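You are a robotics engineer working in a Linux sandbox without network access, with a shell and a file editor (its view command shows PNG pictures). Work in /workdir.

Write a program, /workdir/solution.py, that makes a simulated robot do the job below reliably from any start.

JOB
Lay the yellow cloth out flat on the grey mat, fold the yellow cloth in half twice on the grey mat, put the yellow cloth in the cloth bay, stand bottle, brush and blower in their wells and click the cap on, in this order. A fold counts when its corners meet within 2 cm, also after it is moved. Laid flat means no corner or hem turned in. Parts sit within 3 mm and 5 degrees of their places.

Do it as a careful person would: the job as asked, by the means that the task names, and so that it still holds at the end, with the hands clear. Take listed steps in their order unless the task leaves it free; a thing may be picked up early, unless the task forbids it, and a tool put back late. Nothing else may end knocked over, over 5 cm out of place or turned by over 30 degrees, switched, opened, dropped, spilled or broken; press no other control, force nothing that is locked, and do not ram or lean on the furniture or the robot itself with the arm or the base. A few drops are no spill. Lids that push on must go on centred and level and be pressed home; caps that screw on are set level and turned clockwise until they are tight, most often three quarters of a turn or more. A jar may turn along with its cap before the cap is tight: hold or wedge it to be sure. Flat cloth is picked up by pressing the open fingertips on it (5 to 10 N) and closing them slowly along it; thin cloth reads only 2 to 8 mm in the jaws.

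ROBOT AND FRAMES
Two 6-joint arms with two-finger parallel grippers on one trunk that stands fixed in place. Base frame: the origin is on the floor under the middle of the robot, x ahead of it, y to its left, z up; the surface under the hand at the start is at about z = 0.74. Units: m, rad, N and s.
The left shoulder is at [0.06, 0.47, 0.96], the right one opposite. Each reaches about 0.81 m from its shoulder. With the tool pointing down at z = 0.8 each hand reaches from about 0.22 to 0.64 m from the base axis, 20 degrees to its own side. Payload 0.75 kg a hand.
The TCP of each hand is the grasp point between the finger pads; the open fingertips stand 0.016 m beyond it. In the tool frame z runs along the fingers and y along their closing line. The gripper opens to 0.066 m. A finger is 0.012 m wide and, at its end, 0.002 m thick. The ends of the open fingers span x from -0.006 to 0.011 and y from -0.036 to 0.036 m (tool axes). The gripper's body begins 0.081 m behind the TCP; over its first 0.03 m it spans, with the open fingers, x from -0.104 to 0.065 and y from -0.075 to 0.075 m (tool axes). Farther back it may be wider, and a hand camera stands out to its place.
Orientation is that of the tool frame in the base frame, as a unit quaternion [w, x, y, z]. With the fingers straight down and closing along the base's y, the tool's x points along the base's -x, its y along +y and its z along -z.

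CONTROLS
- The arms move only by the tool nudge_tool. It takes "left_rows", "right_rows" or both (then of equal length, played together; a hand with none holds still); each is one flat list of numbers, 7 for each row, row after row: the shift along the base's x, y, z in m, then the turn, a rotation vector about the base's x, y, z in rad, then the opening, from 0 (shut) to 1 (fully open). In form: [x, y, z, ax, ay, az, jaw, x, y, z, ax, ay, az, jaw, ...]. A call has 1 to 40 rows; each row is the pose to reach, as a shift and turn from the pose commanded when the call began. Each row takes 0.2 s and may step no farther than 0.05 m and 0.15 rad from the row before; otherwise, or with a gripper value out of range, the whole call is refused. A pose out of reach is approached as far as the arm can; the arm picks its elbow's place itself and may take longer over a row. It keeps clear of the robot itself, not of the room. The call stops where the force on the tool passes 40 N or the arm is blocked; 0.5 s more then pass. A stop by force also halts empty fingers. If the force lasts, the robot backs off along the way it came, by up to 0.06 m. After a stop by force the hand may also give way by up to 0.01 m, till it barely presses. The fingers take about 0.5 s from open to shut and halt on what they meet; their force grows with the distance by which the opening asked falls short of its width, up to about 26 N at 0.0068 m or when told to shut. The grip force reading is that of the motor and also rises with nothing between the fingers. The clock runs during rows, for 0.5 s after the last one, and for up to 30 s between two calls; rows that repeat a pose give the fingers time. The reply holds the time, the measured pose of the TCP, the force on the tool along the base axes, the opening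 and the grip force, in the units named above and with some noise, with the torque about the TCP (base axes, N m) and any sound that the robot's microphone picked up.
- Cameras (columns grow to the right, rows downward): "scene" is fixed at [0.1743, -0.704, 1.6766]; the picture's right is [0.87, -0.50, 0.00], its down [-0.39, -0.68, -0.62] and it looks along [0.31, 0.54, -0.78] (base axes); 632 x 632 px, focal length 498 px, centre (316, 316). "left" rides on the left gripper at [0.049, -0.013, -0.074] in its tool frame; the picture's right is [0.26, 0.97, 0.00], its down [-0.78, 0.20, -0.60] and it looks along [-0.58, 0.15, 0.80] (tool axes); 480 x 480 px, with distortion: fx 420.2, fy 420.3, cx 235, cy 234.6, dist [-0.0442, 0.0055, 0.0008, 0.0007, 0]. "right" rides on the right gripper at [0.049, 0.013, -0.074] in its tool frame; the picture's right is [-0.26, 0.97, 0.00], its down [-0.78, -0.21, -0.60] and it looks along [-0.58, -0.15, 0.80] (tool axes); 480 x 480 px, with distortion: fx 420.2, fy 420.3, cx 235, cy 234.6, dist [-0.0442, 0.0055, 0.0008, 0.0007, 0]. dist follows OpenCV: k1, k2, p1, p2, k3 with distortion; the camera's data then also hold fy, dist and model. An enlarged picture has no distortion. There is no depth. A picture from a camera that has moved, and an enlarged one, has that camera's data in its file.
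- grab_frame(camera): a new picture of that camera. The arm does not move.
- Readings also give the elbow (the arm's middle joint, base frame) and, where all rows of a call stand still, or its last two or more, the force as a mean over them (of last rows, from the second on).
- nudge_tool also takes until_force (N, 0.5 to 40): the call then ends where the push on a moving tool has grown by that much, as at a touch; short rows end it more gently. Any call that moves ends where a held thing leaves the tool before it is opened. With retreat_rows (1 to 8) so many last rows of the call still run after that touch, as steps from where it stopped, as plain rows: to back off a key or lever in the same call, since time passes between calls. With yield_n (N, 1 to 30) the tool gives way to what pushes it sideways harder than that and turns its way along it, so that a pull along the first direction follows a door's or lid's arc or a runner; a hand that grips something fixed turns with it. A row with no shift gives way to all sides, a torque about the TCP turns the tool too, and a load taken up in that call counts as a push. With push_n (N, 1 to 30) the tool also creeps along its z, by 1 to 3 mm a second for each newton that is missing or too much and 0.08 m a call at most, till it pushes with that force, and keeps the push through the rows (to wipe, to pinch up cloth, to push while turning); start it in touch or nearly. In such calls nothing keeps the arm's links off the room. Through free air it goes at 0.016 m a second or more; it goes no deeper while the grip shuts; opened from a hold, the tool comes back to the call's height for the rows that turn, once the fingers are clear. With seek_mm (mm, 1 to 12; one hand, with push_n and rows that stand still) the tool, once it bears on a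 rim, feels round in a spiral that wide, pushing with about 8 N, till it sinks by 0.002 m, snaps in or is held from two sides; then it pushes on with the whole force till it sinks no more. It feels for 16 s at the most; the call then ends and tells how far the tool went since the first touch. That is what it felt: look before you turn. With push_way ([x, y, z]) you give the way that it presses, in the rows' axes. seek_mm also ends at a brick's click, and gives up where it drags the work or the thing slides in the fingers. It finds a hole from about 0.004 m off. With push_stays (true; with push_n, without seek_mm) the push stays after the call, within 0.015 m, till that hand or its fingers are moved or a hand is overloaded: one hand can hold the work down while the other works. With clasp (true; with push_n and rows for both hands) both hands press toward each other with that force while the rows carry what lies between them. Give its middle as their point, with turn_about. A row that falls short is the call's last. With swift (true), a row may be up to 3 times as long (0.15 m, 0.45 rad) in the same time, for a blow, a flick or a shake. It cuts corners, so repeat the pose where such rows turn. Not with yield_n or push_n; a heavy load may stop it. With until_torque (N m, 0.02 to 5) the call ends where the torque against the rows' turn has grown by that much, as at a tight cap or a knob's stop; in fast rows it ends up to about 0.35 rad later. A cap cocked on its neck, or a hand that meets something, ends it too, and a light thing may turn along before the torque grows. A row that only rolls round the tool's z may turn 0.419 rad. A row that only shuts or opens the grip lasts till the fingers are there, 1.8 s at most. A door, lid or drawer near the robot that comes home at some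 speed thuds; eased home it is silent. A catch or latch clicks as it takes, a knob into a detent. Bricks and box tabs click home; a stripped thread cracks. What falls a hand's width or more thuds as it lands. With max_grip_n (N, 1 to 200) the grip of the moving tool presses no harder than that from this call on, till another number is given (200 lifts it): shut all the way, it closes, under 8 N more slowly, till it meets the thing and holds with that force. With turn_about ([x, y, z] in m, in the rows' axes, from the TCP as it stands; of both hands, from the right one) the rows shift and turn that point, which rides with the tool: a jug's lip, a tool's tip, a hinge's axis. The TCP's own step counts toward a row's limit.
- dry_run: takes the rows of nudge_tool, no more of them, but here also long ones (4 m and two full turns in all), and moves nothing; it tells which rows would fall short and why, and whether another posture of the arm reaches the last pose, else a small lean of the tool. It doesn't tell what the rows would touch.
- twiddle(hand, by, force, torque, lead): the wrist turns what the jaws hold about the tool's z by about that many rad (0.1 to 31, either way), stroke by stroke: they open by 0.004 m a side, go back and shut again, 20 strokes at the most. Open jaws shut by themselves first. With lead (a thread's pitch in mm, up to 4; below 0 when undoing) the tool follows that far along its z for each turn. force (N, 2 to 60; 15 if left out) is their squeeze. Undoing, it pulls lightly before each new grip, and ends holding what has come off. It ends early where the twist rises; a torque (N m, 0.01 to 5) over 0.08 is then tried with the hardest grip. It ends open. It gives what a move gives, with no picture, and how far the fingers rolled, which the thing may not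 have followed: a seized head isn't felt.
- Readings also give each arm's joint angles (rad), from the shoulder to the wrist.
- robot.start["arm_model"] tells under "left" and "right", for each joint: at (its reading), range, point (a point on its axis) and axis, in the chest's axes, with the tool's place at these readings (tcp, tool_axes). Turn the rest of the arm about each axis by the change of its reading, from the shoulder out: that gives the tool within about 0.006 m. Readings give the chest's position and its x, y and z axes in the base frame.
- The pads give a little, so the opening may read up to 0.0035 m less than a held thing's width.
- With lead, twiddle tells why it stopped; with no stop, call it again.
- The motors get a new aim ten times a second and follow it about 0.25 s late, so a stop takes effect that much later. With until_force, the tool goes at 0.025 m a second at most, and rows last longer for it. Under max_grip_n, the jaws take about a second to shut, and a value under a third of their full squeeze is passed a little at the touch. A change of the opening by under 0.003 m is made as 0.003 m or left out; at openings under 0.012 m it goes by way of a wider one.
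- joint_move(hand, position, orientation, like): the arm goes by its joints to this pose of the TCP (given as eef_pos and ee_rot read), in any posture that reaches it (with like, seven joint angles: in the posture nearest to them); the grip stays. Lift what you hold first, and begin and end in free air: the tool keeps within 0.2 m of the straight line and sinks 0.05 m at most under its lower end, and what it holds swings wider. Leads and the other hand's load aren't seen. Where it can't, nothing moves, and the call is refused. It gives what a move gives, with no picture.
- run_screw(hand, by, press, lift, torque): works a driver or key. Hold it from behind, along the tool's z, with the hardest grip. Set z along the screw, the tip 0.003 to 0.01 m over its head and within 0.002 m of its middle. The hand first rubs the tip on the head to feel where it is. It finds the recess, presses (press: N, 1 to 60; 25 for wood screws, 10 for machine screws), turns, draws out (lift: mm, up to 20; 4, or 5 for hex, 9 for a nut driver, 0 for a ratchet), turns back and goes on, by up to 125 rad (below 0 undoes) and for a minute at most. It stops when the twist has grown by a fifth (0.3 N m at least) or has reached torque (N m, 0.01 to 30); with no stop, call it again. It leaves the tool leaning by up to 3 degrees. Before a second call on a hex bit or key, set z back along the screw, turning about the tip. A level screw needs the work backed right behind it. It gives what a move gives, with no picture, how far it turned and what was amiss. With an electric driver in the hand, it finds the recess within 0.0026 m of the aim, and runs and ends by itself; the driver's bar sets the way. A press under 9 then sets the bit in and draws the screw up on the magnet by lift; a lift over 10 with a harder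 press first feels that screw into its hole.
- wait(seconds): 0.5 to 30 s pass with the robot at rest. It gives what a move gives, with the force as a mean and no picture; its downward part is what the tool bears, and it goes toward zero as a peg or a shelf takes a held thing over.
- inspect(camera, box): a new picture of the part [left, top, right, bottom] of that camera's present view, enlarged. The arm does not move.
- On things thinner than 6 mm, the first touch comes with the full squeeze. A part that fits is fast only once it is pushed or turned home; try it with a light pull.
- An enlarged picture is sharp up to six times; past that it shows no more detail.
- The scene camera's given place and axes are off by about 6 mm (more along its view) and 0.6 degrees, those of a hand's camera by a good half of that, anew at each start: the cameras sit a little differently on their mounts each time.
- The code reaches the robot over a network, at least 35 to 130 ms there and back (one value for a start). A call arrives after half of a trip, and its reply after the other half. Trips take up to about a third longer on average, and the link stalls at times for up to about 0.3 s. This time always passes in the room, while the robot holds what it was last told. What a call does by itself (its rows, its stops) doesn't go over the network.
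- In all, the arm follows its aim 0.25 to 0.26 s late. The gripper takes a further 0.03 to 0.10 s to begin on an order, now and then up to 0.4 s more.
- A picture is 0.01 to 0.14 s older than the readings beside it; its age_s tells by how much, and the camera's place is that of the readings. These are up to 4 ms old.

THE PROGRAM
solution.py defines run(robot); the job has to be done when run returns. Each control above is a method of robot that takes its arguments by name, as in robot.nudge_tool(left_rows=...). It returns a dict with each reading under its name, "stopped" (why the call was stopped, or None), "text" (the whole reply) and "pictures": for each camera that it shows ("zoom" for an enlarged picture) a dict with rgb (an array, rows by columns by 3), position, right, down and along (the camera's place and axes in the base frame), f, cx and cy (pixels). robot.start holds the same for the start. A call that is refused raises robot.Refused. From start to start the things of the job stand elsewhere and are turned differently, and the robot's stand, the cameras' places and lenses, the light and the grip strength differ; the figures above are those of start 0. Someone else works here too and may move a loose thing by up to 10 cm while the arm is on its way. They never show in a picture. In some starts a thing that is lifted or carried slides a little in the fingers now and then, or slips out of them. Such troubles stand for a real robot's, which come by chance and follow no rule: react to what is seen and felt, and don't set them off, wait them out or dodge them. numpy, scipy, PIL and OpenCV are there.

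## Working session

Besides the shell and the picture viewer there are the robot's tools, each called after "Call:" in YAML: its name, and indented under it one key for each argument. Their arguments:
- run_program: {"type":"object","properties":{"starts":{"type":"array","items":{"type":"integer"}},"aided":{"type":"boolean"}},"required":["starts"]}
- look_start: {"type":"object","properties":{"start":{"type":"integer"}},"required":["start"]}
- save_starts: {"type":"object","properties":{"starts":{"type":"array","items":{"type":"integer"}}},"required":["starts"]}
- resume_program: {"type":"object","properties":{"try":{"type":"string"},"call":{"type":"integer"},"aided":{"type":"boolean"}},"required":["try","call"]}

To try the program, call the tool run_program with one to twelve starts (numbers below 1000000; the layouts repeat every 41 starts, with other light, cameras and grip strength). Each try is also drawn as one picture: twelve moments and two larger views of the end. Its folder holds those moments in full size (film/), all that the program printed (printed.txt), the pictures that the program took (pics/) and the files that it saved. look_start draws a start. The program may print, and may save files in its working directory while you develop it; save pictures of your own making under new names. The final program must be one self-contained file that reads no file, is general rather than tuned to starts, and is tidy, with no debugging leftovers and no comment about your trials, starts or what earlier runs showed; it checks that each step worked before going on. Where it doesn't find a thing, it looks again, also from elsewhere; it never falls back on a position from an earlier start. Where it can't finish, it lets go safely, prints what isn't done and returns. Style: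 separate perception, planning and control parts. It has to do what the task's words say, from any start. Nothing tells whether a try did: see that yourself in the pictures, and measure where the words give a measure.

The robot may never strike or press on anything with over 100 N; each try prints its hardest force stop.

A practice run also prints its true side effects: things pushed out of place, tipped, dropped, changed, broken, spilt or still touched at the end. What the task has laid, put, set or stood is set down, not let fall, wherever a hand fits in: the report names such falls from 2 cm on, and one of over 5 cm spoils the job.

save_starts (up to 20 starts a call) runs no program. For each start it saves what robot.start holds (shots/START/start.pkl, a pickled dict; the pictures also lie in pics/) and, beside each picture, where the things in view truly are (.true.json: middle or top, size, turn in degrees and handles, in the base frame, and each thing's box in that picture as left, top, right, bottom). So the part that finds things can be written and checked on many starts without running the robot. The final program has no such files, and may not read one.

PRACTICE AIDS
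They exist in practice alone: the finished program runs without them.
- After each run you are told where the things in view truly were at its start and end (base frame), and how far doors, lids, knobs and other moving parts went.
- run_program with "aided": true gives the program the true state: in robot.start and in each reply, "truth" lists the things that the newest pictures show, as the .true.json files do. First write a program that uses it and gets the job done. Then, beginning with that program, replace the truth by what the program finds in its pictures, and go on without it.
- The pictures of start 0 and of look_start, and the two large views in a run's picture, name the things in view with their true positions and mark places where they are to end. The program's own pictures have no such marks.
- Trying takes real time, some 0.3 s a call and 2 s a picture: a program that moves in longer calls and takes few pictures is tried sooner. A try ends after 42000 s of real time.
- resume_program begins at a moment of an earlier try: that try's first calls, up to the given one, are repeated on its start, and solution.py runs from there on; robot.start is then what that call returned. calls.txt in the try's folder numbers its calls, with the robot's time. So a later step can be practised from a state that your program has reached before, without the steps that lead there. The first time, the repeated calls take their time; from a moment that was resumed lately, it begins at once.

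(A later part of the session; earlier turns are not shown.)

```bash
cd /workdir; cat dev/devrun.py dev/lib.py; cat src/d_cloth.py
```

```text
"""logging harness around src"""
import sys,time,traceback; sys.path.insert(0,'/workdir/dev')
from exp import *
import lib
class Log:
    def __init__(s,robot):
        s.robot=robot; s.truth={}; s.L=[]; s.t0=time.time(); s.f=open('log.txt','w'); s.g=open('trace.txt','w'); s.clock=0; s.n=0; s.stage='start'; s.rig=None; s.events=[]; s.calls=[dict(k={},r={a:b for a,b in robot.start.items() if a.startswith(('left','right','clock'))})]
        s.note(robot.start)
        for n in ('nudge_tool','wait','grab_frame','inspect','joint_move')[:4+hasattr(robot,'joint_move')]:
            def wrapf(f):
                def g(**k):
                    r=f(**k); s.n+=1; s.note(r); s.trace(k,r); return r
                return g
            setattr(robot,n,wrapf(getattr(robot,n)))
        look=Rig.look
        def look2(rig,cam,box=None):
            v=look(rig,cam,box); s.L.append(dict(v=v,stage=s.stage,n=s.n,clock=s.clock,truth=dict(s.truth))); return v
        Rig.look=look2
    def note(s,r):
        s.clock=r.get('clock',s.clock)
        for t in r.get('truth') or []: s.truth[t['name']]=t
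        if r.get('stopped'): s.p('STOP',r['stopped'])
        for k in r:
            if 'sound' in k or 'hear' in k: s.p('SOUND',k,r[k])
        if any(x in r.get('text','') for x in ('click','thud','sound','heard')): s.p('TEXT',[l for l in r['text'].split('\n') if any(x in l for x in ('click','thud','sound','heard'))],[k for k in r if not k.startswith(('left','right'))])
    def trace(s,k,r):
        if 'left_wrist_force' in r: s.calls.append(dict(n=s.n,k=k,r={a:b for a,b in r.items() if a.startswith(('left','right','clock','stopped'))}))
        if 'left_wrist_force' in r: print(s.n,'%.1f'%s.clock,{a:(len(b)//7 if a.endswith('rows') else b) for a,b in k.items()},*[(h[0],r3(r[h+'_eef_pos']),[round(x) for x in r[h+'_wrist_force']],r[h+'_opening']) for h in HANDS],r.get('stopped') or '',file=s.g,flush=True)
    def p(s,*a): print('[%d %.0f]'%(s.n,s.clock),' '.join(map(str,a)).replace('np.float64','').replace('np.True_','True').replace('np.False_','False'),file=s.f,flush=True)
    def P(s,*a): s.p(*a); print('[%.0f]'%s.clock,*a)
    def mine(s,p): return s.rig.calibration.case(np.array(p)-np.r_[s.bay,0])
    def cloth(s):
        t=s.truth['yellow cloth']; return s.mine(t['own_corners']),t['lies_open']
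    def wrap(s,cls,name,after=None,before=None):
        f=getattr(cls,name)
        def g(self,*a,**k):
            if before: before(self,*a,**k)
            try: r=f(self,*a,**k)
            except Exception as e: s.p(name,'raised',repr(e)); raise
            if after: after(self,r,*a,**k)
            return r
        setattr(cls,name,g)
    def zoom(s,c,r=.3):
        v=s.scene; px=v.project(c); h=min(r*v.focal[0]/norm(c-v.pose.p),315); px=np.clip(px,h,631-h)
        return s.rig.look('scene',[px[0]-h,px[1]-h,px[0]+h,px[1]+h])
    def save(s):
        out=[]
        for e in s.L:
            d=e['v'].__dict__.copy(); d['pose']=(d['pose'].p,d['pose'].r); d['read']=(d['read'].p,d['read'].r); d['rgb']=cv2.imencode('.png',d['rgb'])[1].tobytes()
            out.append({**{k:v for k,v in e.items() if k!='v'},'view':d})
        pickle.dump(s.calls,open('calls.pkl','wb'))
        if s.rig is None or s.rig.room is None: return
        cal=s.rig.calibration; lf=s.rig.room.leaflet
        pickle.dump(dict(L=out,cal=(cal.rough,cal.errors,cal.covariance),bay=getattr(s,'bay',None),events=s.events,leaflet=(lf.p,lf.r)),open('dev.pkl','wb'))
        print('real',round(time.time()-s.t0))
def load_dev(run):
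    D=pickle.load(open(f'/workdir/runs/{run}/dev.pkl','rb'))
    cal=Calibration(D['cal'][0][:3],D['cal'][0][3:]); cal.adopt(D['cal'][1]); cal.covariance=D['cal'][2]; D['cal']=cal
    for e in D['L']:
        v=View.__new__(View); v.__dict__.update(e['view']); v.pose=Pose(*v.pose); v.read=Pose(*v.read); v.rgb=cv2.imdecode(np.frombuffer(v.rgb,np.uint8),1); e['v']=v
    D['mine']=lambda p: cal.case(np.array(p)-np.r_[D['bay'],0])
    return D
def dev_start(d,rig,parts=True):
    d.rig=rig; d.bay=np.array(d.truth['cloth bay']['top'][:2]); d.views=views=survey(rig); cal=rig.calibration
    d.scene=[v for v in views if v.camera=='scene'][0]; lf=rig.room.leaflet
    d.p('doubt',[round(cal.doubt(h,cal.mat([0,.1*-SIDE[h],.78]))*1000,1) for h in HANDS],len(views),len(cal.sightings),'leaflet',r3(cal.mat.inv()(lf.p)),round(np.degrees(bearing(lf.r[:,0]))))
    if parts: true_parts(d)
def true_shape(C):
    """side lengths, skew in degrees, heights"""
    K=C[np.argsort([bearing(c-C.mean(0)) for c in C])]; D=norm((K[:2]-K[2:])[:,:2])
    return 'sides',r3(norm((K-np.roll(K,-1,0))[:,:2])),'skew %.1f'%np.degrees((D[0]-D[1])/CLOTH_SIDE/2**.5),'z',r3(K[:,2]-TABLE),'at',r3(C.mean(0)[:2])
def watch_cloth(d):
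    def state(): C,o=d.cloth(); return r3(C),o
    def held(w): 
        C=d.cloth()[0]; return {h[0]:(int(norm(C-w.rig.tip(h)).argmin()),r3(norm(C-w.rig.tip(h)).min()),r3(w.rig.tip(h)),w.rig.opening[h]) for h in w.held}
    d.held=held
    def after_outline(w,o,*a,**k):
        C,op=d.cloth(); d.events.append(dict(kind='outline',stage=d.stage,n=d.n,points=o.points,known=o.known,centre=o.centre,area=o.area,C=C,open=op,tips=[(t.index,t.point,t.out,t.angles) for t in o.tips]))
        if d.stage=='spread' and o.area>.7*CLOTH_SIDE**2: d.p('outline area %.2f'%(o.area/CLOTH_SIDE**2),'open',op,*true_shape(C))
        else: d.p('outline area %.2f'%(o.area/CLOTH_SIDE**2),state(),[(round(t.score,2),int(norm(C-t.point).argmin()),r3(norm((C-t.point)[:,:2]).min())) for t in o.tips if t.score>.2])
        if d.stage!='spread':
            sh=Sheet(o); d.p('   sheet',r3(sh.sides),'ragged',r3(sh.ragged),'blunt',r3(sh.blunt))
    d.wrap(ClothWork,'outline',after_outline)
    d.wrap(Square,'faults',lambda q,r,a:d.p('   square support %.2f skew %.1f'%(q.support,np.degrees(q.skew)),'corners',r3(q.lack[::16]),'faults',{int(k):r3(q.lack[k]) for k in r}))
    d.wrap(ClothWork,'pinch',lambda w,r,*a,**k:d.p('pinched',held(w),state()),lambda w,holds,jaws,*a,**k:d.p('pinch',{h[0]:(r3(x.tip),round(x.facing,2),round(norm(x.lean),2),jaws[h]) for h,x in holds.items()}))
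    d.wrap(ClothWork,'carry',lambda w,r,*a,**k:d.p('carried',held(w),state()))
    d.wrap(ClothWork,'stretch',lambda w,r,*a,**k:d.p('stretched',r3(r),held(w)))
    d.wrap(ClothWork,'release',lambda w,r,*a,**k:d.p('released',state()))
    def laid(w,r,*a,**k): d.p('ACT spread_once',{a:round(float(b),3) for a,b in getattr(w,'v',{}).items() if np.ndim(b)==0}); w.v={}
    d.wrap(ClothWork,'spread_once',laid)
    d.wrap(ClothWork,'draw',lambda w,r,o,q,m:d.p('ACT draw',r3((m-q.pose.p)[:2])))
    d.wrap(ClothWork,'sweep',lambda w,r,h,a,b:(d.p('ACT sweep',h,r3(b.tip[:2]),round(norm(b.lean),2)),w.rig.look(h)))
    d.wrap(ClothWork,'shake_out',lambda w,r,*a:d.p('ACT shake_out',state()))
    unskew=lib.plan_unskew
    def logged(room,o,q,s): d.p('ACT unskew %.1f'%np.degrees(s)); return unskew(room,o,q,s)
    lib.plan_unskew=logged
    d.wrap(ClothWork,'stroke',None,lambda w,S:d.p('stroke',{h[0]:(r3(a.tip[:2]),r3(b.tip[:2]),round(norm(a.lean),2)) for h,(a,b) in S.items()}))
    d.wrap(ClothWork,'pinch_edge',lambda w,r,*a,**k:d.p('pinched',held(w),state()),lambda w,*a:d.p('pinch edge',state()))
    d.wrap(ClothWork,'scoop',lambda w,r,h,s,k:(d.p('scooped',h,r3(w.rig.tip(h)),w.rig.opening[h],state()),w.rig.look(h)))
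    def hang(rig,r,*a,**k):
        if d.work.held: d.p('hang',held(d.work),state()); d.zoom(np.mean([rig.tip(h) for h in d.work.held],0)-.1*UP,.27)
    d.wrap(Rig,'wait',hang)
def misses(C):
    D=norm(C[:,None]-C[None]); return r3(D[np.triu_indices(4,1)])

def dev_resume(d,rig,run):
    """take the calibration of an earlier try"""
    d.rig=rig
    if isinstance(run,int): cal=load_cal(run); d.bay=cal.bay; pic=pickle.load(open(f'/workdir/dev/cal_{run}.pkl','rb'))[4]; lf=None
    else: D=load_dev(run); cal=D['cal']; d.bay=D['bay']; lf=Pose(*D['leaflet'])
    rig.calibration=cal; rig.room=Room(cal)
    for h in HANDS:
        if d.robot.start[h+'_grasp_force']>5: rig.jaw[h]=0.
    if lf is not None: rig.room.leaflet,rig.room.leaflet_half=lf,LEAFLET_HALF+.02
    d.scene=rig.look('scene'); true_parts(d)
    if not isinstance(run,int): cal.grey=mat_grey([e['v'] for e in D['L'] if e['stage']=='start'][:12],cal)
def watch_parts(d):
    def true(n):
        t=d.truth.get(FULL[n]); 
        return (d.mine(t['centre']),round(t['tilt'],1)) if t else (np.zeros(3),None)
    def err(part): c,tilt=true(part.name); return 'err',(np.round((part.middle-c)*1e4)/10).tolist(),'tilt',tilt,'seen',round(np.degrees(np.arccos(np.clip(part.axis[2],-1,1))),1)
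    d.perr=err
    def case_err(w):
        t=d.truth['cloth bay']; c=d.mine(t['top']); return r3((w.room.case.p-c)[:2]),r3((c-w.calibration.case.p)[:2])
    d.wrap(PartWork,'examine',lambda w,r,n:d.p('examined',n,r3(w.calibration.case.inv()(r.middle)[:2]),*err(r)))
    d.wrap(PartWork,'search',lambda w,r,n:d.P('searched',n,*err(r)))
    d.wrap(PartWork,'pick',lambda w,r,g:d.p('picked',g.part.name,'pitch',g.pitch,'opening',w.rig.opening['right'],w.rig.reply['right_grasp_force'],'held',r3(w.held.p)))
    d.wrap(PartWork,'look_in_hand',lambda w,r,p,lifted=True:d.p('in hand' if lifted else 'gripped','case',case_err(w),(np.round(w.held.p*1e4)/10).tolist(),*err(Part(p.name,w.rig.tool('right')@w.held))))
    d.wrap(PartWork,'let_go',lambda w,r,g:d.p('let go',g.part.name,r3(w.calibration.case.inv()(w.room.parts[g.part.name].pose.p))))
    d.wrap(PartWork,'sits',lambda w,r,n,*a:d.P('sits',n,r,'true',(np.round((true(n)[0]-seat_of(w.room,n).middle)*1e4)/10).tolist(),true(n)[1]))
    d.wrap(PartWork,'find_case',lambda w,r:d.p('case',case_err(w)))
    d.wrap(PartWork,'press_cap'); d.wrap(PartWork,'sink'); d.wrap(PartWork,'set_aside')
import os,glob,pickle,sys,json
os.environ.setdefault('OMP_NUM_THREADS','1'); os.environ.setdefault('OPENBLAS_NUM_THREADS','1')
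for _f in sorted(glob.glob('/workdir/src/*.py')): exec(compile(open(_f).read(),_f,'exec'))
np.set_printoptions(precision=4,suppress=True,linewidth=170)
from montage import montage
def rd_joints(r):
    return {h:np.array(r[h+'_joint angles'])[[0,1,3,4,5,6]]*[SIDE[h],1,1,SIDE[h],1,SIDE[h]] for h in HANDS}
def mkview(cam,pic,r): return View(cam,pic,rd_joints(r),{h:r[h+'_opening'] for h in HANDS})
def shot(i):
    s=pickle.load(open(f'/workdir/shots/{i}/start.pkl','rb')); T={}
    for c in ['scene','left','right']:
        for x in json.load(open(f'/workdir/shots/{i}/pics/000_{c}.true.json'))['things']: T[x['name']]=x
    return {c:mkview(c,s['pictures'][c],s) for c in s['pictures']},T
SHOTS=list(range(46))+[82,83,1000,2001]
def load_log(run):
    L=pickle.load(open(f'/workdir/runs/{run}/log.pkl','rb'))
    for e in L:
        v=View.__new__(View); v.__dict__.update(e['view']); v.pose=Pose(*v.pose); v.read=Pose(*v.read); e['v']=v
    return L
def load_cal(seed):
    rough,err,cov,bay,pic,_=pickle.load(open(f'/workdir/dev/cal_{seed}.pkl','rb')); cal=Calibration(rough[:3],rough[3:]); cal.adopt(err); cal.covariance=cov; cal.bay=bay; return cal
# ======================================================================================================
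# Perception: the leaflet and the cloth
# ======================================================================================================
def ground_grid(corner, shape, cell, z):
    return at_height(np.asarray(corner) + cell * np.stack(np.indices(shape), -1), z)


def top_view(view, ground, arms):
    """The colours that a picture has at these points, and where it shows them unhidden by the robot."""
    pixels = view.project(ground)
    clear = view.shows(ground, 2) & (sample(robot_mask(view, arms).astype(np.float32), pixels) < 0.01)
    return sample(view.colours(), pixels), clear


def is_yellow(colours):
    red, blue = colours[..., 0], colours[..., 1]
    return (blue < -0.36) & (red > -0.08) & (red < 0.45)


def far_corner(view, guess, way, outward):
    """The strip's far corner near a guess, as a hand sees it past the cloth that it holds; or None."""
    along, out = np.meshgrid(np.arange(-0.03, 0.03, 0.001), np.arange(-0.02, 0.04, 0.001))
    ground = at_height(guess + along[..., None] * way + out[..., None] * outward, TABLE + 0.005)
    cloth = ndimage.binary_opening(is_yellow(sample(view.colours(), view.project(ground))) & view.shows(ground, 2))
    if cloth.sum() < 30:
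        return None
    side = np.percentile(np.where(cloth, out, -1).max(0)[cloth.any(0)], 70)
    cloth &= out > side - 0.02
    return guess + side * outward + np.median(np.where(cloth, along, -1).max(1)[cloth.any(1)]) * way


def find_leaflet(views, calibration):
    """The frame at the middle of the leaflet's foot, with x into the leaflet; None if it is not seen."""
    cell, corner, shape = 0.005, np.array([-0.05, -0.6]), (120, 240)
    ground = calibration.mat(ground_grid(corner, shape, cell, TABLE))
    white, seen = np.zeros(shape, np.float32), np.zeros(shape, np.float32)
    for view in views:
        colours, clear = top_view(view, ground, calibration.arm)
        table = table_colour(colours[clear])
        if table is not None:
            red, blue, light = (colours - table).transpose(2, 0, 1)
            white += clear & (red > 0.1) & (blue < -0.1) & (blue > -0.6) & (light > 0.05)
            seen += clear
    white /= np.maximum(seen, 1)
    local = ground_grid(-cell * np.array([20, 52]), (41, 105), cell, 0.0)
    best = (0.25, None)
    for yaw in np.radians(np.arange(-24, 25, 1.0)):
        x, y = (local @ rot_z(yaw))[..., :2].transpose(2, 0, 1)
        pattern = np.where((x > -0.02) & (x < 0.015) & (np.abs(y) < LEAFLET_HALF + 0.03), -1.0, 0.0)
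        pattern[(x > 0) & (x < 0.015) & (np.abs(y) < LEAFLET_HALF)] = 1
        scores = cv2.matchTemplate(white, pattern.astype(np.float32), cv2.TM_CCORR) / (pattern > 0).sum()
        if scores.max() > best[0]:
            index = np.array(np.unravel_index(scores.argmax(), scores.shape))
            best = (scores.max(), calibration.mat @ Pose(at_height(corner + cell * (index + [20, 52]), 0.0), rot_z(yaw)))
    return best[1]


class Tip:
    """A point where the cloth's outline turns sharply; `angles` are taken over 12, 30 and 70 mm of the outline."""

    def __init__(self, index, point, out, angles):
        self.index, self.point, self.out, self.angles = index, point, out, angles
        near, middle, far = np.degrees(angles)
        self.square = near < 125 and abs(middle - 90) < 22 and far > 65
        sharp = np.clip((150 - near) / 45, 0.1, 1)
        self.score = sharp * np.clip((135 - middle) / 35, 0.05, 1) * np.clip((150 - far) / 50, 0.2, 1)
        self.depth = np.interp(middle, [50, 80], [0.014, 0.018])  # how far in it is pinched, and with what opening
        self.opening = np.clip(2 * self.depth * np.tan(min(angles[1], 2.0) / 2) + 0.016, 0.028, 0.046)


class Outline:
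    """The cloth's outline on a level plane: what is yellow in every picture that shows it."""
    CELL, CORNER, SHAPE = 0.002, np.array([0.17, -0.75]), (360, 720)

    def __init__(self, views, calibration, z=TABLE + 0.002, detail=None):
        """With `detail`, only the surroundings of that point are traced, on a finer grid."""
        if detail is not None:
            self.CELL, self.CORNER, self.SHAPE = 0.0005, detail[:2] - 0.04, (160, 160)
        ground = ground_grid(self.CORNER, self.SHAPE, self.CELL, z)
        on_table = calibration.mat.inv()(ground)[..., 0] > -MAT_HALF - 0.022
        seen, cloth, vivid = np.zeros(self.SHAPE, bool), on_table, np.zeros(self.SHAPE, bool)
        for view in views:
            colours, clear = top_view(view, ground, calibration.arm)
            yellow = is_yellow(colours)
            seen, cloth, vivid = seen | clear, cloth & (yellow | ~clear), vivid | (clear & yellow & (colours[..., 1] < -0.7))
        labels, count = ndimage.label(ndimage.binary_closing(cloth & seen))
        sizes = ndimage.sum(vivid, labels, np.arange(1, count + 1))
        self.found = count > 0 and sizes.max() > 25
        if not self.found:
            return
        self.mask = ndimage.binary_fill_holes(labels == sizes.argmax() + 1)
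        self.area = self.mask.sum() * self.CELL ** 2
        self.centre = ground[self.mask].mean(0)
        contours = cv2.findContours(self.mask.astype(np.uint8), cv2.RETR_EXTERNAL, cv2.CHAIN_APPROX_NONE)[0]
        cells = max(contours, key=len)[:, 0, ::-1]
        rim = ndimage.gaussian_filter1d(cells.astype(float), 0.8, axis=0, mode="wrap")
        lengths = np.r_[0, np.cumsum(norm(np.diff(np.vstack([rim, rim[:1]]), axis=0)))]
        rim = resample(np.vstack([rim, rim[:1]]), np.interp(np.arange(0, lengths[-1], 1.0), lengths, np.arange(len(lengths))))
        self.known = ~ndimage.binary_dilation(~seen, iterations=3)[tuple(np.round(rim).astype(int).T)]
        self.points = at_height(self.CORNER + self.CELL * rim, TABLE)
        self.angles = [self.inner_angles(reach) for reach in (0.012, 0.03, 0.07)]
        self.tips = self.find_tips()

    def inner_angles(self, reach):
        steps = int(round(reach / self.CELL))
        back, on = (unit(np.roll(self.points, s, 0) - self.points) for s in (steps, -steps))
        return np.arctan2(np.cross(on, back)[:, 2], (on * back).sum(1)) % (2 * np.pi), back, on

    def tip_at(self, index):
        _, back, on = self.angles[1]
        return Tip(index, self.points[index], -unit(back[index] + on[index]), [angles[0][index] for angles in self.angles])

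    def find_tips(self):
        near, middle, _ = (angles[0] for angles in self.angles)
        turn = near + 0.5 * middle
        clear = ndimage.minimum_filter1d(self.known, 7, mode="wrap")
        peaks = (turn == ndimage.minimum_filter1d(turn, 17, mode="wrap")) & (near < 2.55) & (middle < 2.6) & clear
        return [self.tip_at(index) for index in np.flatnonzero(peaks)]

    def tip_near(self, point):
        """The best tip near a point, or else the nearest place on the outline."""
        near = [tip for tip in self.tips if norm(tip.point - at_height(point, TABLE)) < 0.04]
        return max(near, key=lambda tip: tip.score) if near else self.tip_at(norm(self.points - point).argmin())

    def tip_towards(self, way):
        return self.tip_near(self.points[(self.points @ way).argmax()])

    def gaps(self):
        """The middle of each stretch of the outline that no picture showed, the longest first."""
        labels, count = ndimage.label(~self.known)
        stretches = sorted((self.points[labels == k + 1] for k in range(count)), key=len, reverse=True)
        return [stretch.mean(0) for stretch in stretches if len(stretch) > 4]

    def offset(self, point, outward, reach=0.02):
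        """How far outside of a point the outline runs, over `reach` to each side of it; None if it is not seen there."""
        offsets = (self.points[self.known] - point if self.found else np.zeros((0, 3))) @ np.column_stack([outward, np.cross(UP, outward)])
        near = (np.abs(offsets) < [0.028, reach]).all(1)
        return np.median(offsets[near, 0]) if near.sum() > 0.5 * reach / self.CELL else None

    def corner(self, guess, a, b):
        """Where the edges that face the directions a and b meet, near a guess; None if they are not seen there."""
        offsets = [self.offset(guess - 0.03 * other, outward) for outward, other in ((a, b), (b, a))]
        return None if None in offsets else guess + offsets[0] * a + offsets[1] * b

    def bluntness(self, corner):
        """The sharpest angle near a corner; None if it is not all seen. A turned-in corner leaves two blunt ones."""
        near = norm(self.points - corner) < 0.024 if self.found else np.zeros(0, bool)
        return self.inner_angles(0.005)[0][near].min() if near.sum() > 20 and self.known[near].all() else None

    def between(self, a, b):
        """The outline from tip a to tip b, counter-clockwise."""
        return np.roll(self.points, -a.index, 0)[:(b.index - a.index) % len(self.points) + 1]


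class Sheet:
    """Four straight edges fitted to an outline. Corners: near right, far right, far left, near left."""

    def __init__(self, outline):
        points = outline.points[outline.known]
        box = at_height(cv2.boxPoints(cv2.minAreaRect(points[:, :2].astype(np.float32))), TABLE)
        corners = box[np.argsort([bearing(corner - box.mean(0)) for corner in box])]
        for _ in range(3):
            starts, ways = corners, unit(np.roll(corners, -1, 0) - corners)
            offsets = np.einsum("nkj,kj->nk", points[:, None] - starts, np.cross(ways, UP))
            owner, lines = np.abs(offsets).argmin(1), []
            for k in range(4):
                side = points[owner == k] if (owner == k).sum() > 5 else np.roll(corners, -k, 0)[:2]
                vx, vy, x, y = cv2.fitLine((side[:, :2] * 1000).astype(np.float32), cv2.DIST_HUBER, 1.5, 0.01, 0.001)[:, 0]
                lines.append(np.cross([x / 1000, y / 1000, 1], [vx, vy, 0]))
            meetings = np.cross(np.roll(lines, 1, 0), lines)
            if np.abs(meetings[:, 2]).min() > 0.5:
                corners = at_height(meetings[:, :2] / meetings[:, 2:], TABLE)
        self.corners, self.centre = corners, corners.mean(0)
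        self.sides = norm(np.roll(corners, -1, 0) - corners)  # right, far, left, near
        self.across = unit(corners[2] + corners[3] - corners[0] - corners[1])
        self.ahead = np.cross(self.across, UP)
        self.ragged = np.abs(offsets).min(1).max()  # the outline's largest departure from the edges
        self.blunt = np.array([norm(points - corner).min() for corner in corners])  # what each corner lacks

    def excess(self, deep, wide):
        """How far the outline is from that of evenly folded cloth of this size."""
        return max(np.abs(self.sides - [deep, wide, deep, wide]).max(), 1.4 * self.ragged)


class Square:
    """What the whole cloth would cover, laid along as much of the outline as it can be; it may be a little skew.

    Corners: near right, far right, far left, near left. The rim has 16 places from each corner on."""

    def __init__(self, outline, trusted=np.zeros(3)):
        """The edge that faces the direction `trusted` is preferred."""
        points, middles = outline.points[outline.known] - outline.centre, np.arange(-0.08, 0.08, 0.001)

        def two_edges(angle):
            along = points @ heading(angle) - middles[:, None]
            beyond = np.abs(along) - CLOTH_SIDE / 2 + 0.002
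            scores = (np.exp(-(beyond / 0.005) ** 2) * (1 + 0.3 * np.sign(along) * (heading(angle) @ trusted))
                      - np.clip(beyond / 0.008 - 1, 0, 1)).sum(1)
            return scores.max(), angle, middles[scores.argmax()]
        yaw = max(np.radians(np.arange(-45, 45, 1.5)), key=lambda angle: two_edges(angle)[0] + two_edges(angle + np.pi / 2)[0])
        scores, angles, offsets = np.transpose([max(two_edges(yaw + quarter + more) for more in np.radians(np.arange(-5, 5.1, 0.25)))
                                                for quarter in (0, np.pi / 2)])
        self.support = scores.sum() * outline.CELL / (4 * CLOTH_SIDE)  # the share of its rim that the outline follows
        signs = np.array([[-1, -1], [1, -1], [1, 1], [-1, 1]])
        self.corners = outline.centre + at_height((offsets + CLOTH_SIDE / 2 * signs) @ np.linalg.inv([heading(a)[:2] for a in angles]).T, 0)
        self.corners[:, 2] = TABLE
        self.pose = Pose(self.corners.mean(0), rot_z(angles.mean() - np.pi / 4))
        self.skew = angles[1] - angles[0] - np.pi / 2  # above zero, the near right and far left corners are too far apart
        self.rim = np.linspace(self.corners, np.roll(self.corners, -1, 0), 16, endpoint=False).transpose(1, 0, 2).reshape(-1, 3)
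        self.lack = norm(self.rim[:, None] - outline.points).min(1)  # how far each place on the rim is from the cloth

    def faults(self, allowed):
        """The corners, and the worst place of each edge between them, where cloth is lacking."""
        edges = [first + 3 + self.lack[first + 3:first + 14].argmax() for first in (0, 16, 32, 48)]
        return ([place for place in (0, 16, 32, 48) if self.lack[place] > allowed + 0.001]
                + [place for place in edges if self.lack[place] > allowed and 3 < place % 16 < 13])

    def outward(self, place):
        corner = 16 * (place // 16)
        return unit((self.rim[place] if place == corner else self.rim[corner + 8]) - self.pose.p)
```

```bash
cd /workdir; cat src/l_plan_parts.py src/o_parts.py
```

```text
# ======================================================================================================
# Planning: moving the parts
# ======================================================================================================
# How far from its foot a part is gripped: from straight over its top, and from the side.
GRIP_HEIGHTS = {"bottle": (0.034, 0.042), "brush": (0.03, 0.036), "blower": (0.03, 0.03), "cap": (0.008, 0.015)}
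# Lower than this over its seat, a part has passed the rim of its well, and the cap the bottle's collar.
PAST_THE_RIM = {"bottle": 0.012, "brush": 0.012, "blower": 0.012, "cap": 0.008}
LIFT = 0.04  # from where a part is let down
CARRY = 0.072  # how high it travels: clear of the case even if it slides down in the fingers
SPINS = np.arange(0, 2 * np.pi, np.pi / 12)


class Grip:
    """The right hand's fingers on both sides of a part. They point to its foot, but for `pitch` from the direction `side`."""

    def __init__(self, part, side, pitch, flip=1):
        along, across = -np.cos(pitch) * part.axis - np.sin(pitch) * side, flip * np.cross(part.axis, side)
        turn = np.column_stack([np.cross(across, along), across, along])
        self.part, self.side, self.pitch, self.flip = part, side, pitch, flip
        self.opening = 2 * part.radius + 0.016
        point = part.pose([0, 0, GRIP_HEIGHTS[part.name][pitch > 0]])
        room_below = point[2] - part.bottom - 0.0015 - np.abs(turn[2, :2]) @ [0.0055, self.opening / 2]
        self.depth = min(0.018, room_below / -along[2]) if pitch > 0 else 0.0  # of the fingertips beyond the part's axis
        self.pose = Pose(point + self.depth * along - turn @ TIP, turn)
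        self.reach = 0.055 if pitch > 0 else part.length - GRIP_HEIGHTS[part.name][0] + 0.015  # from where it is approached

    def backed(self, pose):
        return pose.shifted(-self.reach * pose.r[:, 2])

    def on(self, part):
        """The same grip on the part as it is now seen."""
        return Grip(part, unit(self.side - (self.side @ part.axis) * part.axis), self.pitch, self.flip)

    def cost(self, room, pose, joints):
        """How awkward it is to take hold or to let go with the tool there; None if it cannot be done."""
        skip = (self.part.name,)
        q = room.admits("right", pose, self.opening, 0.002, joints, skip=skip)
        if q is None or any(room.admits("right", other, self.opening, 0.003, joints, skip=skip) is None
                            for other in (self.backed(pose), pose.towards(self.backed(pose), 0.5), pose.shifted(CARRY * UP))):
            return None
        tight = max(0, 1 - room.clearance("right", q, self.opening, skip) / 0.012)
        return 2 * tight + 0.15 * abs(q[3]) + 0.1 * abs(q[5]) + 2 * max(0, abs(q[5]) - 2.3, abs(q[3]) - 2.0) + 2 * max(0, 0.6 - q[4])


def grips_on(part, attitude, pitch):
    """The grips with which a part can be brought to stand ("up") or to lie ("down"); `pitch` is for one that stands."""
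    if part.upright:
        return [Grip(part, heading(spin), pitch, flip) for spin in SPINS for flip in ((1, -1) if pitch else (1,))]
    if part.lying:
        sides = [rot_exp(roll * part.axis) @ unit(UP - part.axis[2] * part.axis) for roll in (0, 0.15, -0.15, 0.3, -0.3)]
        pitches = (0.8, 0.65, 0.95) if attitude == "up" else (1.57, 1.3, 1.85, 2.1)
        return [grip for how in product(sides, pitches, (1, -1)) for grip in [Grip(part, *how)] if grip.depth > 0.005]
    return [Grip(part, heading(spin), 2.35, flip) for spin in SPINS[::2] for flip in (1, -1)] if attitude == "down" else []


def aligned(tool, held, place):
    """The tool's pose, turned as little as can be, that brings a part held at `held` (tool frame) to a place."""
    now = tool @ held
    swing = np.cross(now.r[:, 2], place.axis)
    turn = rot_exp(unit(swing) * np.arctan2(norm(swing), now.r[:, 2] @ place.axis)) @ now.r
    return Pose(place.pose.p, turn) @ held.inv()


def plan_move(room, joints, part, places, pitch=0.0):
    """The best grip, and the place (the first that will do) with the tool's pose there; or None."""
    grips = grips_on(part, "up" if places[0].upright else "down", pitch) if places else []
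    grips = [(cost + abs(grip.pitch - grips[0].pitch) + 4 * abs(grip.pose.r[2, 1]), grip)
             for grip in grips for cost in [grip.cost(room, grip.pose, joints)] if cost is not None]
    for place in places:
        options = []
        for cost, grip in sorted(grips, key=lambda option: option[0])[:6 if pitch else 1 if part.upright else 3]:
            for side in map(heading, SPINS) if place.upright else [UP]:
                turn = Grip(place, side, grip.pitch, grip.flip).pose.r
                pose = Pose(place.pose.p - turn @ grip.pose.inv()(part.pose.p), turn)
                more = grip.cost(room, pose, joints)
                if more is not None:
                    options.append((cost + more + 0.1 * grip.pose.gap(pose)[1], grip, place, pose))
        if options:
            return min(options, key=lambda option: option[0])[1:]
    return plan_move(room, joints, part, places, 0.3) if part.upright and not pitch else None


def in_the_way(room, part):
    """Whether a part is where the cloth, or a hand that holds it, has to go."""
    points = part.pose(part.hull())
    margin = 0.08 if points[:, 2].max() > TABLE + 0.05 else 0.015
    return bool(box_distance(room.calibration.mat.inv()(points), (-MAT_HALF, MAT_HALF) * 2, 1.0).min() < margin
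                or box_distance(room.case.inv()(points), (-0.1, 0.16, -0.1, 0.2), 1.0).min() < 0)


def parking_places(room, part, sights, yaws=(None,)):
    """Bare places beside the case for a part to stand at, or to lie at with these bearings; the best first."""
    case, options = room.case, []
    spots = [(-0.143, y) for y in np.arange(-0.105, 0.05, 0.015)] if yaws == (None,) else []
    for x, y in spots + list(product(np.arange(-0.16, 0.0, 0.025), (-0.175, -0.2, -0.225))):
        for yaw in yaws:
            place = Part.resting(part.name, case, case([x, y, 0]), yaw)
            points = place.pose(place.hull())
            gap = min([other.distance(points).min() for other in room.parts.values() if other.name != part.name] + [0.05])
            on_board = place.bottom > TABLE + 0.004
            ground = at_height(np.vstack([points, circle(*place.middle[:2], 0.025, 0, 12)[:0 if on_board else 12]]), place.bottom)
            if (gap > 0.02 and not in_the_way(room, place) and is_bare(sights, ground)
                    and (on_board or box_distance(case.inv()(points), BOARD_BOX, 1.0).min() > 0.008)):
                options.append((0.3 * norm(place.middle - part.middle) - 3 * gap + max(0, x + 0.11) + 2 * max(0, 0.3 - place.middle[0]), place))
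    return [place for _, place in sorted(options, key=lambda option: option[0])]


def seat_of(room, name):
    """The part as it sits when the job is done."""
    x, y, _ = WELLS["bottle" if name == "cap" else name]
    return Part(name, Pose(room.case([x, y, BAY_FLOOR + (CAP_SEAT if name == "cap" else 0)]), np.eye(3)))
# ======================================================================================================
# Control: the parts
# ======================================================================================================
class PartWork:
    """Finds the parts, moves them out of the cloth's way, and seats them; all with the right hand."""
    SQUEEZE = {"bottle": 16, "brush": 14, "blower": 7, "cap": 14}
    # Where a missing part is looked for: x and y in the case's frame, and the swing of the view.
    SEARCH = [(-0.13, -0.12, -0.9), (-0.13, 0.1, 0.9), (-0.14, 0.0, 0.0), (0.05, 0.0, 0.0), (0.0, 0.25, 0.3), (0.0, -0.22, -0.3),
              (0.2, 0.0, 0.0), (-0.1, 0.4, 0.5)]

    def __init__(self, rig, views):
        self.rig, self.room, self.calibration = rig, rig.room, rig.calibration
        self.held = None  # the pose of the part in the hand, in the tool's frame
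        self.seated = []
        self.heard_before = 0  # how many sounds had been heard before a part was last taken
        self.overview = [Sight(view, self.calibration) for view in views if view.camera == "right"][:4]
        for name in ("blower", "bottle", "brush", "cap"):
            part = locate_part(name, self.overview, self.room)
            if part is not None:
                self.room.parts[name] = part
                for sight in self.overview:
                    sight.hide(part)

    # ------------------------------------------------------------------------------------------ looking
    def sights(self, views, name):
        return [Sight(view, self.calibration, [part for part in self.room.parts.values() if part.name != name]) for view in views]

    def look_at(self, name, target, distance, **how):
        return self.sights(self.rig.sight({"right": target}, distance, **how), name)

    def search(self, name):
        """Look for a part where it last was, then all round the case."""
        last = self.room.parts.get(name)
        looks = [(self.calibration.case([x, y, TABLE]), swing) for x, y, swing in self.SEARCH]
        for target, swing in ([] if last is None else [(at_height(last.middle, TABLE), 0.0)]) + looks:
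            sights = self.look_at(name, target, 0.34, swing=swing, tilt=-0.2)
            part = locate_part(name, sights, self.room) if sights else None
            if part is not None:
                self.room.parts[name] = part
                return part
        self.room.parts.pop(name, None)
        raise Failed(f"the {name} is not to be seen")

    def examine(self, name):
        """The part as a close look shows it; the cap's open end is told from its darkness."""
        part = self.room.parts.get(name) or self.search(name)
        for _ in range(3):
            swings = [0.0]
            if name == "cap" and part.lying:
                swings = [wrap(bearing(way * part.axis) - bearing(part.middle - SHOULDER["right"])) for way in (1, -1)]
            sights = [sight for swing in swings for sight in
                      self.look_at(name, part.middle, 0.2, swing=np.clip(swing, -2.5, 2.5), tilt=0.15 if len(swings) > 1 else -0.2)]
            seen = locate_part(name, sights, self.room, part) if sights else part
            if seen is not None and (norm(seen.middle - part.middle) < 0.03 or name != "cap"):
                self.room.parts[name] = right_way_round(sights, seen, self.room.case) if name == "cap" else seen
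                return self.room.parts[name]
            part = self.room.parts[name] = seen or self.search(name)
        raise Failed(f"the {name} does not stay in its place")

    # ------------------------------------------------------------------------------------------- moving
    def go_over(self, pose, **options):
        self.rig.travel({"right": self.rig.arm("right").joints(pose)}, hold=1, **options)

    def holds(self, part):
        give = 0.014 if part.name == "blower" else 0.004
        return 2 * part.radii[1] - give < self.rig.opening["right"] < 2 * part.radii[1] + 0.003

    def pick(self, grip):
        """Look once more from over the part, take it and lift it."""
        rig, name = self.rig, grip.part.name
        self.go_over(grip.backed(grip.pose), jaws={"right": grip.opening / JAW_SPAN})
        part = follow_part(self.sights([rig.learn("right")], name), grip.part)
        if part is None:
            raise Failed(f"the {name} is no longer there")
        self.room.parts[name], grip = part, grip.on(part)
        rig.settle({"right": grip.backed(grip.pose)}, 0.003, 1)
        near = grip.pose.shifted(-0.004 * grip.pose.r[:, 2])
        stopped = rig.glide({"right": [near]}, 0.07)
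        if stopped or rig.tool("right").gap(near)[0] > 0.007:
            rig.glide({"right": [grip.backed(grip.pose)]}, 0.07)
            raise Failed(f"something is in the way of the fingers at the {name}")
        rig.settle({"right": grip.pose}, 0.001, 2)
        rig.grip({"right": 0.0}, 1, max_grip_n=self.SQUEEZE[name])
        tool = rig.tool("right")
        held = tool.inv() @ part.pose
        planned = grip.pose.inv() @ part.pose
        self.held = Pose([held.p[0], 0.0, held.p[2]], planned.r)
        if not self.holds(part):
            self.let_go(grip)
            raise Failed(f"the grip missed the {name}")
        del self.room.parts[name]
        self.look_in_hand(part, False)
        rig.load["right"] = np.column_stack([self.held(part.hull()), np.zeros(len(part.hull()))])
        rig.glide({"right": [tool.shifted((BAY_FLOOR + CARRY - part.bottom) * UP)]}, 0.08)

    def look_in_hand(self, part, lifted=True):
        """Measure how the part sits in the fingers and, over the wells, where the case is."""
        if not self.holds(part):
            raise Failed(f"the {part.name} has slipped out")
        tool = self.rig.tool("right")
        part, (sight,) = Part(part.name, tool @ self.held), self.sights([self.rig.look("right")], part.name)
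        if self.room.pushed_case and norm(self.room.case.inv()(part.middle)[:2] - [0.128, 0]) < 0.08:
            sight.hide(part)
            self.room.pushed_case = follow_case(sight, self.room.case) or self.room.case
        self.held = tool.inv() @ held_part(sight, part, tool, lifted).pose

    def let_go(self, grip):
        rig = self.rig
        self.room.parts[grip.part.name] = Part(grip.part.name, rig.tool("right") @ self.held)
        self.held = rig.load["right"] = None
        rig.grip({"right": grip.opening / JAW_SPAN}, 2, max_grip_n=200)
        rig.withdraw(["right"], grip.reach)

    def move(self, part, places):
        """Take a part to the first of the places that the arm can; a seat is felt into."""
        rig = self.rig
        plan = plan_move(self.room, rig.joints, part, places)
        if plan is None:
            return None
        grip, place, pose = plan
        self.pick(grip)
        try:
            self.go_over(aligned(pose, self.held, place).shifted(CARRY * UP), speed=0.15)
            self.look_in_hand(part)
            rig.glide({"right": [aligned(pose, self.held, place).shifted(LIFT * UP)]}, 0.08)
            self.look_in_hand(part)
            self.lower(place, pose)
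        except Failed:
            self.set_aside(grip)
            raise
        self.let_go(grip)
        return place

    def lower(self, place, pose):
        rig = self.rig
        if place.bottom > BOARD_TOP + 0.002:
            return self.sink(place.name, pose)
        pose = aligned(pose, self.held, place)
        rig.glide({"right": [pose.shifted(0.006 * UP)]}, 0.06)
        rig.settle({"right": pose.shifted(0.004 * UP)}, 0.002, 1)
        rig.glide({"right": [pose.shifted(-0.002 * UP)]}, 0.025)

    def descend(self, pose):
        """Go down to a pose in steps, each aimed anew, or until the part bears. The fingers stay over the wells."""
        rig, friction = self.rig, 3.0
        bottom = max(pose.p[2] - 0.002, CASE_TOP + 0.003 - (pose.r @ TIP)[2])
        for step in range(12):
            height, push = rig.tool("right").p[2], rig.force["right"][2]
            if height < bottom + 0.003 or push > friction + 3.5 and step:
                break
            friction = np.clip(push, friction, 6.5) if step < 3 else friction
            rig.glide({"right": [Pose(at_height(pose.p, max(bottom, height - (0.005 if step < 5 else 0.008))), pose.r)]}, 0.03)

    def sink(self, name, pose):
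        """Lower the held part into its well, or the cap over the nozzle; where it lands on the rim, look and try again."""
        for x, y in 0.0017 * np.array([(0, 0), (0, 0), (1, 0), (-1, 0), (0, 1), (0, -1)]):
            seat = seat_of(self.room, name)
            self.descend(aligned(pose, self.held, seat).shifted([x, y, 0]))
            self.look_in_hand(seat)
            if (self.rig.tool("right") @ self.held).p[2] < seat.pose.p[2] + PAST_THE_RIM[name]:
                return
            self.rig.glide({"right": [aligned(pose, self.held, seat).shifted((LIFT + 0.005) * UP)]}, 0.04)
            self.look_in_hand(seat)
        raise Failed(f"the {name} does not go in")

    def set_aside(self, grip):
        """After a failure: set what is still in the fingers down at a bare place, and let go."""
        rig, part = self.rig, grip.part
        if rig.opening["right"] > 0.003:
            tool = rig.tool("right")
            now = Part(part.name, tool @ self.held)
            rig.glide({"right": [tool.shifted(max(0.002, BAY_FLOOR + CARRY - now.bottom) * UP)]}, 0.06)
            yaws = (None,) if abs(now.axis[2]) > 0.7 else (bearing(now.axis),)
            poses = [aligned(tool, self.held, place) for place in parking_places(self.room, part, self.overview, yaws)]
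            pose = next((pose for pose in poses if grip.cost(self.room, pose, rig.joints) is not None), grip.pose)
            self.go_over(pose.shifted(CARRY * UP), speed=0.15)
            rig.glide({"right": [pose.shifted(-0.002 * UP)]}, 0.05)
            self.let_go(grip)
        else:
            self.held = rig.load["right"] = None
            rig.grip({"right": 1.0}, 1, max_grip_n=200)

    # --------------------------------------------------------------------------------------------- steps
    def park(self, part):
        """Stand a part at a bare place; if no grip allows that, lay it down so that one will."""
        yaws = tuple(bearing(self.calibration.case.r[:, 0]) + np.array([0.5, -0.5, 0.25, -0.25, 0.0]) * np.pi)
        if not (self.move(part, parking_places(self.room, part, self.overview)[:8])
                or self.move(part, parking_places(self.room, part, self.overview, yaws)[:20])):
            raise Failed(f"the {part.name} is out of reach")

    def clear_the_way(self):
        for name in PROFILES:
            for _ in range(5):
                try:
                    if not in_the_way(self.room, self.room.parts.get(name) or self.search(name)):
                        break
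                    part = self.examine(name)
                    if in_the_way(self.room, part):
                        self.park(part)
                except Failed as trouble:
                    print("clearing the way:", trouble)

    def press_cap(self, turn, push):
        """Press on the cap with the shut fingertips. Gives whether it was heard to snap home."""
        rig, top = self.rig, seat_of(self.room, "cap").pose([0, 0, PROFILES["cap"][-1][0]])
        pose = Pose(top - turn @ TIP, turn)
        if rig.tool("right").gap(pose)[0] > 0.05:
            self.go_over(pose.shifted(0.04 * UP), jaws={"right": 0.0})
        else:
            rig.glide({"right": [pose.shifted(0.03 * UP)]}, 0.08)
        rig.glide({"right": [pose.shifted(0.02 * UP)]}, 0.04, jaws={"right": 0.0}, hold=2)
        rig.settle({"right": pose.shifted(0.012 * UP)}, 0.001, 3)
        rig.glide({"right": [pose.shifted(0.001 * UP)]}, 0.02)
        if rig.tool("right").p[2] > pose.p[2] + 0.0055:  # it sits cocked, and a light touch may right it
            push = 6
        rig.grip({"right": 0.0}, 12, push_n=push, push_way=[0, 0, -1])
        rig.send({"right": [(height * UP, LEVEL, 0.0) for height in np.linspace(0.012, 0.03 + push / 1000, 5)]})
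        return any("snap" in sound for sound in rig.sounds[self.heard_before:])

    def click_cap(self):
        """Press the cap until it snaps. Gives whether it is then seen on the bottle."""
        turn = self.rig.tool("right").r
        for push in (25, 30, 30, 30):
            snapped = self.press_cap(turn, push)
            if not self.sits("cap", 0.004 if snapped else 0.012):
                return False
            if snapped:
                return True
        print("the cap was not heard to click")
        return self.sits("cap")

    def sits(self, name, within=0.004):
        """Whether a look shows the part home in its seat."""
        seat = seat_of(self.room, name)
        sights = self.look_at(name, seat.middle, 0.2, tilt=0.25)
        case = sights and follow_case(sights[0], self.room.case, 0.008)
        if case:
            self.room.pushed_case = case
        else:
            self.find_case()
        seat = seat_of(self.room, name)
        seen = fit_edges(sights, seat, SEATED_PLAY) if sights and match(sights, seat) > 0.3 else None
        return (seen is not None and norm(seen.middle - seat.middle) < within
                and sights[0].match(seen, KEY_COLOURS[name][:1])[0] > 0.25)

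    def find_case(self):
        """Measure where the case is now; the parts in its wells go with it."""
        room = self.room
        last = room.pushed_case = room.case
        for distance, y, swing in ((0.3, 0.0, 0.0), (0.4, 0.0, -0.4), (0.4, 0.12, 0.0), (0.4, -0.12, 0.0)):
            for sight in self.look_at(None, last([0.128, y, CASE_TOP]), distance, tilt=0.0, swing=swing):
                case = locate_case(sight, last) or follow_case(sight, last, 0.01)
                if case:
                    room.pushed_case = case
                    room.parts.update({name: seat_of(room, name) for name in self.seated})
                    return
        raise Failed("the case is not to be seen")

    def seat(self, name):
        """Bring a part to its seat, by way of standing it up if need be."""
        troubled = False
        for _ in range(8):
            try:
                if troubled:
                    self.find_case()
                part = self.examine(name)
                if not part.upright:
                    self.park(part)
                    continue
                self.heard_before = len(self.rig.sounds)
                if not self.move(part, [seat_of(self.room, name)]):
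                    raise Failed(f"the {name} is out of reach")
                if self.click_cap() if name == "cap" else self.sits(name):
                    self.seated.append(name)
                    return
            except Failed as trouble:
                print(f"seating the {name}:", trouble)
                troubled = True
        raise Failed(f"the {name} is not in its place")
```

```bash
cd /workdir; cat dev/f1stage.py; python dev/f1stage.py 062 067 073; cat dev/seq.py; ls runs/062_start111 runs/073_start167 runs/067_start147; du -sh runs
```

```text
import re,glob,ast,sys,numpy as np
norm=np.linalg.norm
def parse(l):
    m=re.search(r"(\{.*\})? ?\((\[\[.*\]\]), [\d.]+\)",l); H=ast.literal_eval(m[1]) if m[1] else None
    return H,np.array(ast.literal_eval(m[2]),float)
for pat in sys.argv[1:]:
  for f in sorted(glob.glob(f'/workdir/runs/{pat}_*/log.txt')):
    L=open(f).read().split('\n')
    for i,l in enumerate(L):
        if 'FLAT after' not in l: continue
        S={}
        for m in L[i+1:i+14]:
            k=m.split('] ',1)[-1].split(' ')[0]
            if k in('pinched','hang','carried','released'): S[k if k!='carried' or 'hang' not in S else 'laid']=parse(m)
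            if 'FAILED' in m or k=='released': break
        if 'laid' not in S or 'released' not in S: continue
        H,C=S['pinched']; out=f.split('/')[-2].replace('_start','_')+' t%4s z%-14s'%(l.split()[4],re.search(r' z (\[.*?\])',l)[1].replace(' ',''))
        for h in 'lr':
            T=np.array(H[h][2]); k=np.argsort(np.abs(C[:,1]-T[1]))[:2]; k=k[np.argsort(C[k,0])]  # near(bottom), far(top)
            a=norm(C[k]-T,axis=1); Hh,Ch=S['hang']; Th=np.array(Hh[h][2]); b=Th[2]-Ch[k,2]; yy=Ch[k,1]-Th[1]
            Hl,Cl=S['laid']; c=Cl[k,1]-Hl[h][2][1]; Cr=S['released'][1]; e=Cr[k[1]]-Cr[k[0]]
            out+=' |%s pin %3.0f %3.0f hang %3.0f %3.0f y%3.0f %3.0f laid %3.0f %3.0f end %3.0f %3.0f'%(h,*a,*b,*yy,*c,e[0],e[1])
        print(out)
062_102 t 198 z[5,18,10,6]    |l pin 143 142 hang 146 144 y  0  16 laid 116 121 end  -4   6 |r pin 143 137 hang 134 132 y -7  16 laid 120 131 end -14  12
062_111 t 198 z[1,3,10,7]     |l pin 143 144 hang 146 145 y -7  17 laid 109 118 end   2   9 |r pin 139 145 hang 136 131 y  4  13 laid 117 118 end   3   1
062_119 t 193 z[5,2,1,8]      |l pin 144 144 hang 147 147 y-10  12 laid 115 122 end  -1   7 |r pin 141 143 hang 137 129 y 11  17 laid 117 113 end  -1  -4
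062_121 t 231 z[1,7,5,4]      |l pin 142 145 hang 148 146 y -6  16 laid 117 119 end  -1   3 |r pin 141 143 hang 137 132 y  7  16 laid 119 119 end   2   0
062_83 t 193 z[7,1,1,5]      |l pin 144 138 hang 147 143 y  5  12 laid 112 116 end   1   4 |r pin 143 141 hang 142 134 y  4   9 laid 123 119 end  -3  -3
062_84 t 247 z[6,8,15,4]     |l pin 143 141 hang 147 144 y -5  24 laid 118 120 end   4   2 |r pin 143 143 hang 141 131 y -7  12 laid 124 119 end  -2  -4
062_85 t 192 z[1,9,1,7]      |l pin 142 143 hang 145 145 y -5  12 laid 120 126 end  -1   6 |r pin 130 142 hang 127 131 y  3  13 laid 108 118 end   9  10
062_88 t 178 z[3,1,1,9]      |l pin 144 143 hang 147 144 y -2  14 laid 128 130 end   2   2 |r pin 144 142 hang 137 129 y  8  13 laid 141 140 end   1  -1
062_91 t 238 z[1,1,4,4]      |l pin 143 143 hang 145 145 y -2  17 laid 124 131 end   6   6 |r pin 140 142 hang 141 131 y -3  12 laid 119 117 end   2  -1
067_125 t 155 z[3,9,12,6]     |l pin 142 143 hang 146 146 y -4  15 laid 109 119 end   0  10 |r pin 139 143 hang 136 133 y -9  10 laid 117 116 end   1  -1
067_127 t 193 z[1,5,7,7]      |l pin 144 142 hang 147 145 y-11  11 laid 117 119 end  -4   3 |r pin 144 142 hang 136 131 y -9   7 laid 115 117 end  -3   3
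067_135 t 241 z[1,5,6,3]      |l pin 145 143 hang 147 146 y -8  14 laid 119 121 end  -3   2 |r pin 143 145 hang 141 135 y -3  14 laid 119 118 end  -2   1
067_137 t 164 z[10,1,1,5]     |l pin 144 141 hang 147 146 y -1   8 laid 113 122 end  -4   9 |r pin 137 144 hang 134 133 y-23 -21 laid 105 113 end  -5   9
067_142 t 169 z[5,7,1,6]      |l pin 145 144 hang 147 148 y-12   3 laid 111 121 end   3  10 |r pin 141 142 hang 137 131 y-23  10 laid 123 119 end   3  -5
067_147 t 222 z[1,8,9,4]      |l pin 145 141 hang 147 145 y-11  12 laid 112 119 end   0   7 |r pin 142 144 hang 142 134 y -9  14 laid 139 138 end  -3  -2
067_148 t 265 z[1,7,3,5]      |l pin 145 143 hang 148 146 y-14  11 laid 111 119 end   1   8 |r pin 142 142 hang 140 132 y -9   6 laid 120 118 end   0  -1
067_160 t 203 z[1,1,1,6]      |l pin 145 144 hang 146 148 y  3  10 laid 116 126 end  -2  10 |r pin 142 147 hang 140 140 y  3  10 laid 120 122 end  -3   5
073_167 t 264 z[1,7,1,1]      |l pin 137 140 hang 148 150 y  7   6 laid 119 140 end   8  22 |r pin 142 144 hang 138 130 y  5  15 laid 119 114 end   7  -5
073_171 t 503 z[2,8,15,1]     |l pin 144 136 hang 144 140 y-13  21 laid 124 132 end   1   8 |r pin 144 139 hang 139 131 y-13   6 laid 123 132 end  -4   8
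073_173 t 461 z[11,6,16,3]    |l pin 145 125 hang 148 131 y  7  28 laid 136 122 end   8 -16 |r pin 133 142 hang 132 133 y -4  16 laid 110 118 end  17   9
073_176 t 438 z[4,1,13,6]     |l pin 145 117 hang 143 118 y-12  16 laid 116  92 end -15 -25 |r pin 112 146 hang 121 127 y -9  -5 laid  93 109 end -19  17
073_178 t 191 z[1,7,3,6]      |l pin 146 143 hang 148 147 y -7  17 laid 111 119 end  -4   8 |r pin 141 144 hang 135 127 y 10  22 laid 119 117 end  -2  -2
073_179 t 239 z[1,6,3,6]      |l pin 144 143 hang 149 149 y -7   8 laid 119 123 end  -1   4 |r pin 143 143 hang 140 134 y  4  14 laid 124 123 end  -3   0
073_181 t 642 z[1,3,6,1]      |l pin 145 139 hang 143 144 y -6  -6 laid  94 112 end -47  17 |r pin 130 136 hang 116 153 y  0   3 laid  94 135 end -17  46
073_184 t 280 z[4,3,1,4]      |l pin 144 143 hang 147 148 y -7   4 laid 113 121 end  -5   8 |r pin 139 150 hang 134 140 y  4  14 laid 121 142 end  -8  22
073_188 t 183 z[1,4,10,8]     |l pin 146 139 hang 146 143 y -6  16 laid 120 127 end   2   7 |r pin 135 141 hang 125 128 y -8  -1 laid 111 126 end   3  15
073_190 t 184 z[1,7,15,6]     |l pin 143 134 hang 143 129 y  5  22 laid 111 106 end   1  -4 |r pin 146 142 hang 142 133 y-32  17 laid 123 124 end  -2   0
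073_190 t 257 z[8,5,1,4]      |l pin 145 143 hang 146 147 y  3   8 laid 118 132 end  -9  14 |r pin 129 141 hang 128 137 y-47 -27 laid 109 130 end  -5  22
073_195 t 216 z[1,1,1,8]      |l pin 144 126 hang 139 135 y  1   8 laid  89  94 end   2   5 |r pin 140 143 hang 135 132 y 18  19 laid 117 115 end   5  -3
073_198 t 458 z[6,1,5,13]     |l pin 142 143 hang 143 145 y-17   6 laid 109 122 end -19  13 |r pin 126 147 hang 124 146 y-29  19 laid  69 139 end -22  71
"""python seq.py out RUN from to cols size"""
import sys; sys.path.insert(0,'/workdir/dev')
from devrun import *
T=[]
for a in sys.argv[4:]:
    run,lo,hi=a.split(':')[:3]; cams=(a.split(':')+['lrs'])[3]; D=load_dev(run.replace('_','_start'))
    T+=[(e['v'].rgb,f"{run} {e['clock']:.0f} {e['v'].camera}") for e in D['L'] if float(lo)<=e['clock']<=float(hi) and e['v'].camera[0] in cams]
montage([t[0] for t in T],sys.argv[1],int(sys.argv[2]),int(sys.argv[3]),[t[1] for t in T]); print(len(T))
runs/062_start111:
calls.txt
dev.pkl
film.png
job.py
log.txt
printed.txt
solution.py
trace.txt

runs/067_start147:
calls.pkl
calls.txt
film.png
job.py
log.txt
printed.txt
solution.py
trace.txt

runs/073_start167:
calls.pkl
calls.txt
film.png
job.py
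log.txt
printed.txt
solution.py
trace.txt
3.3G	runs
```

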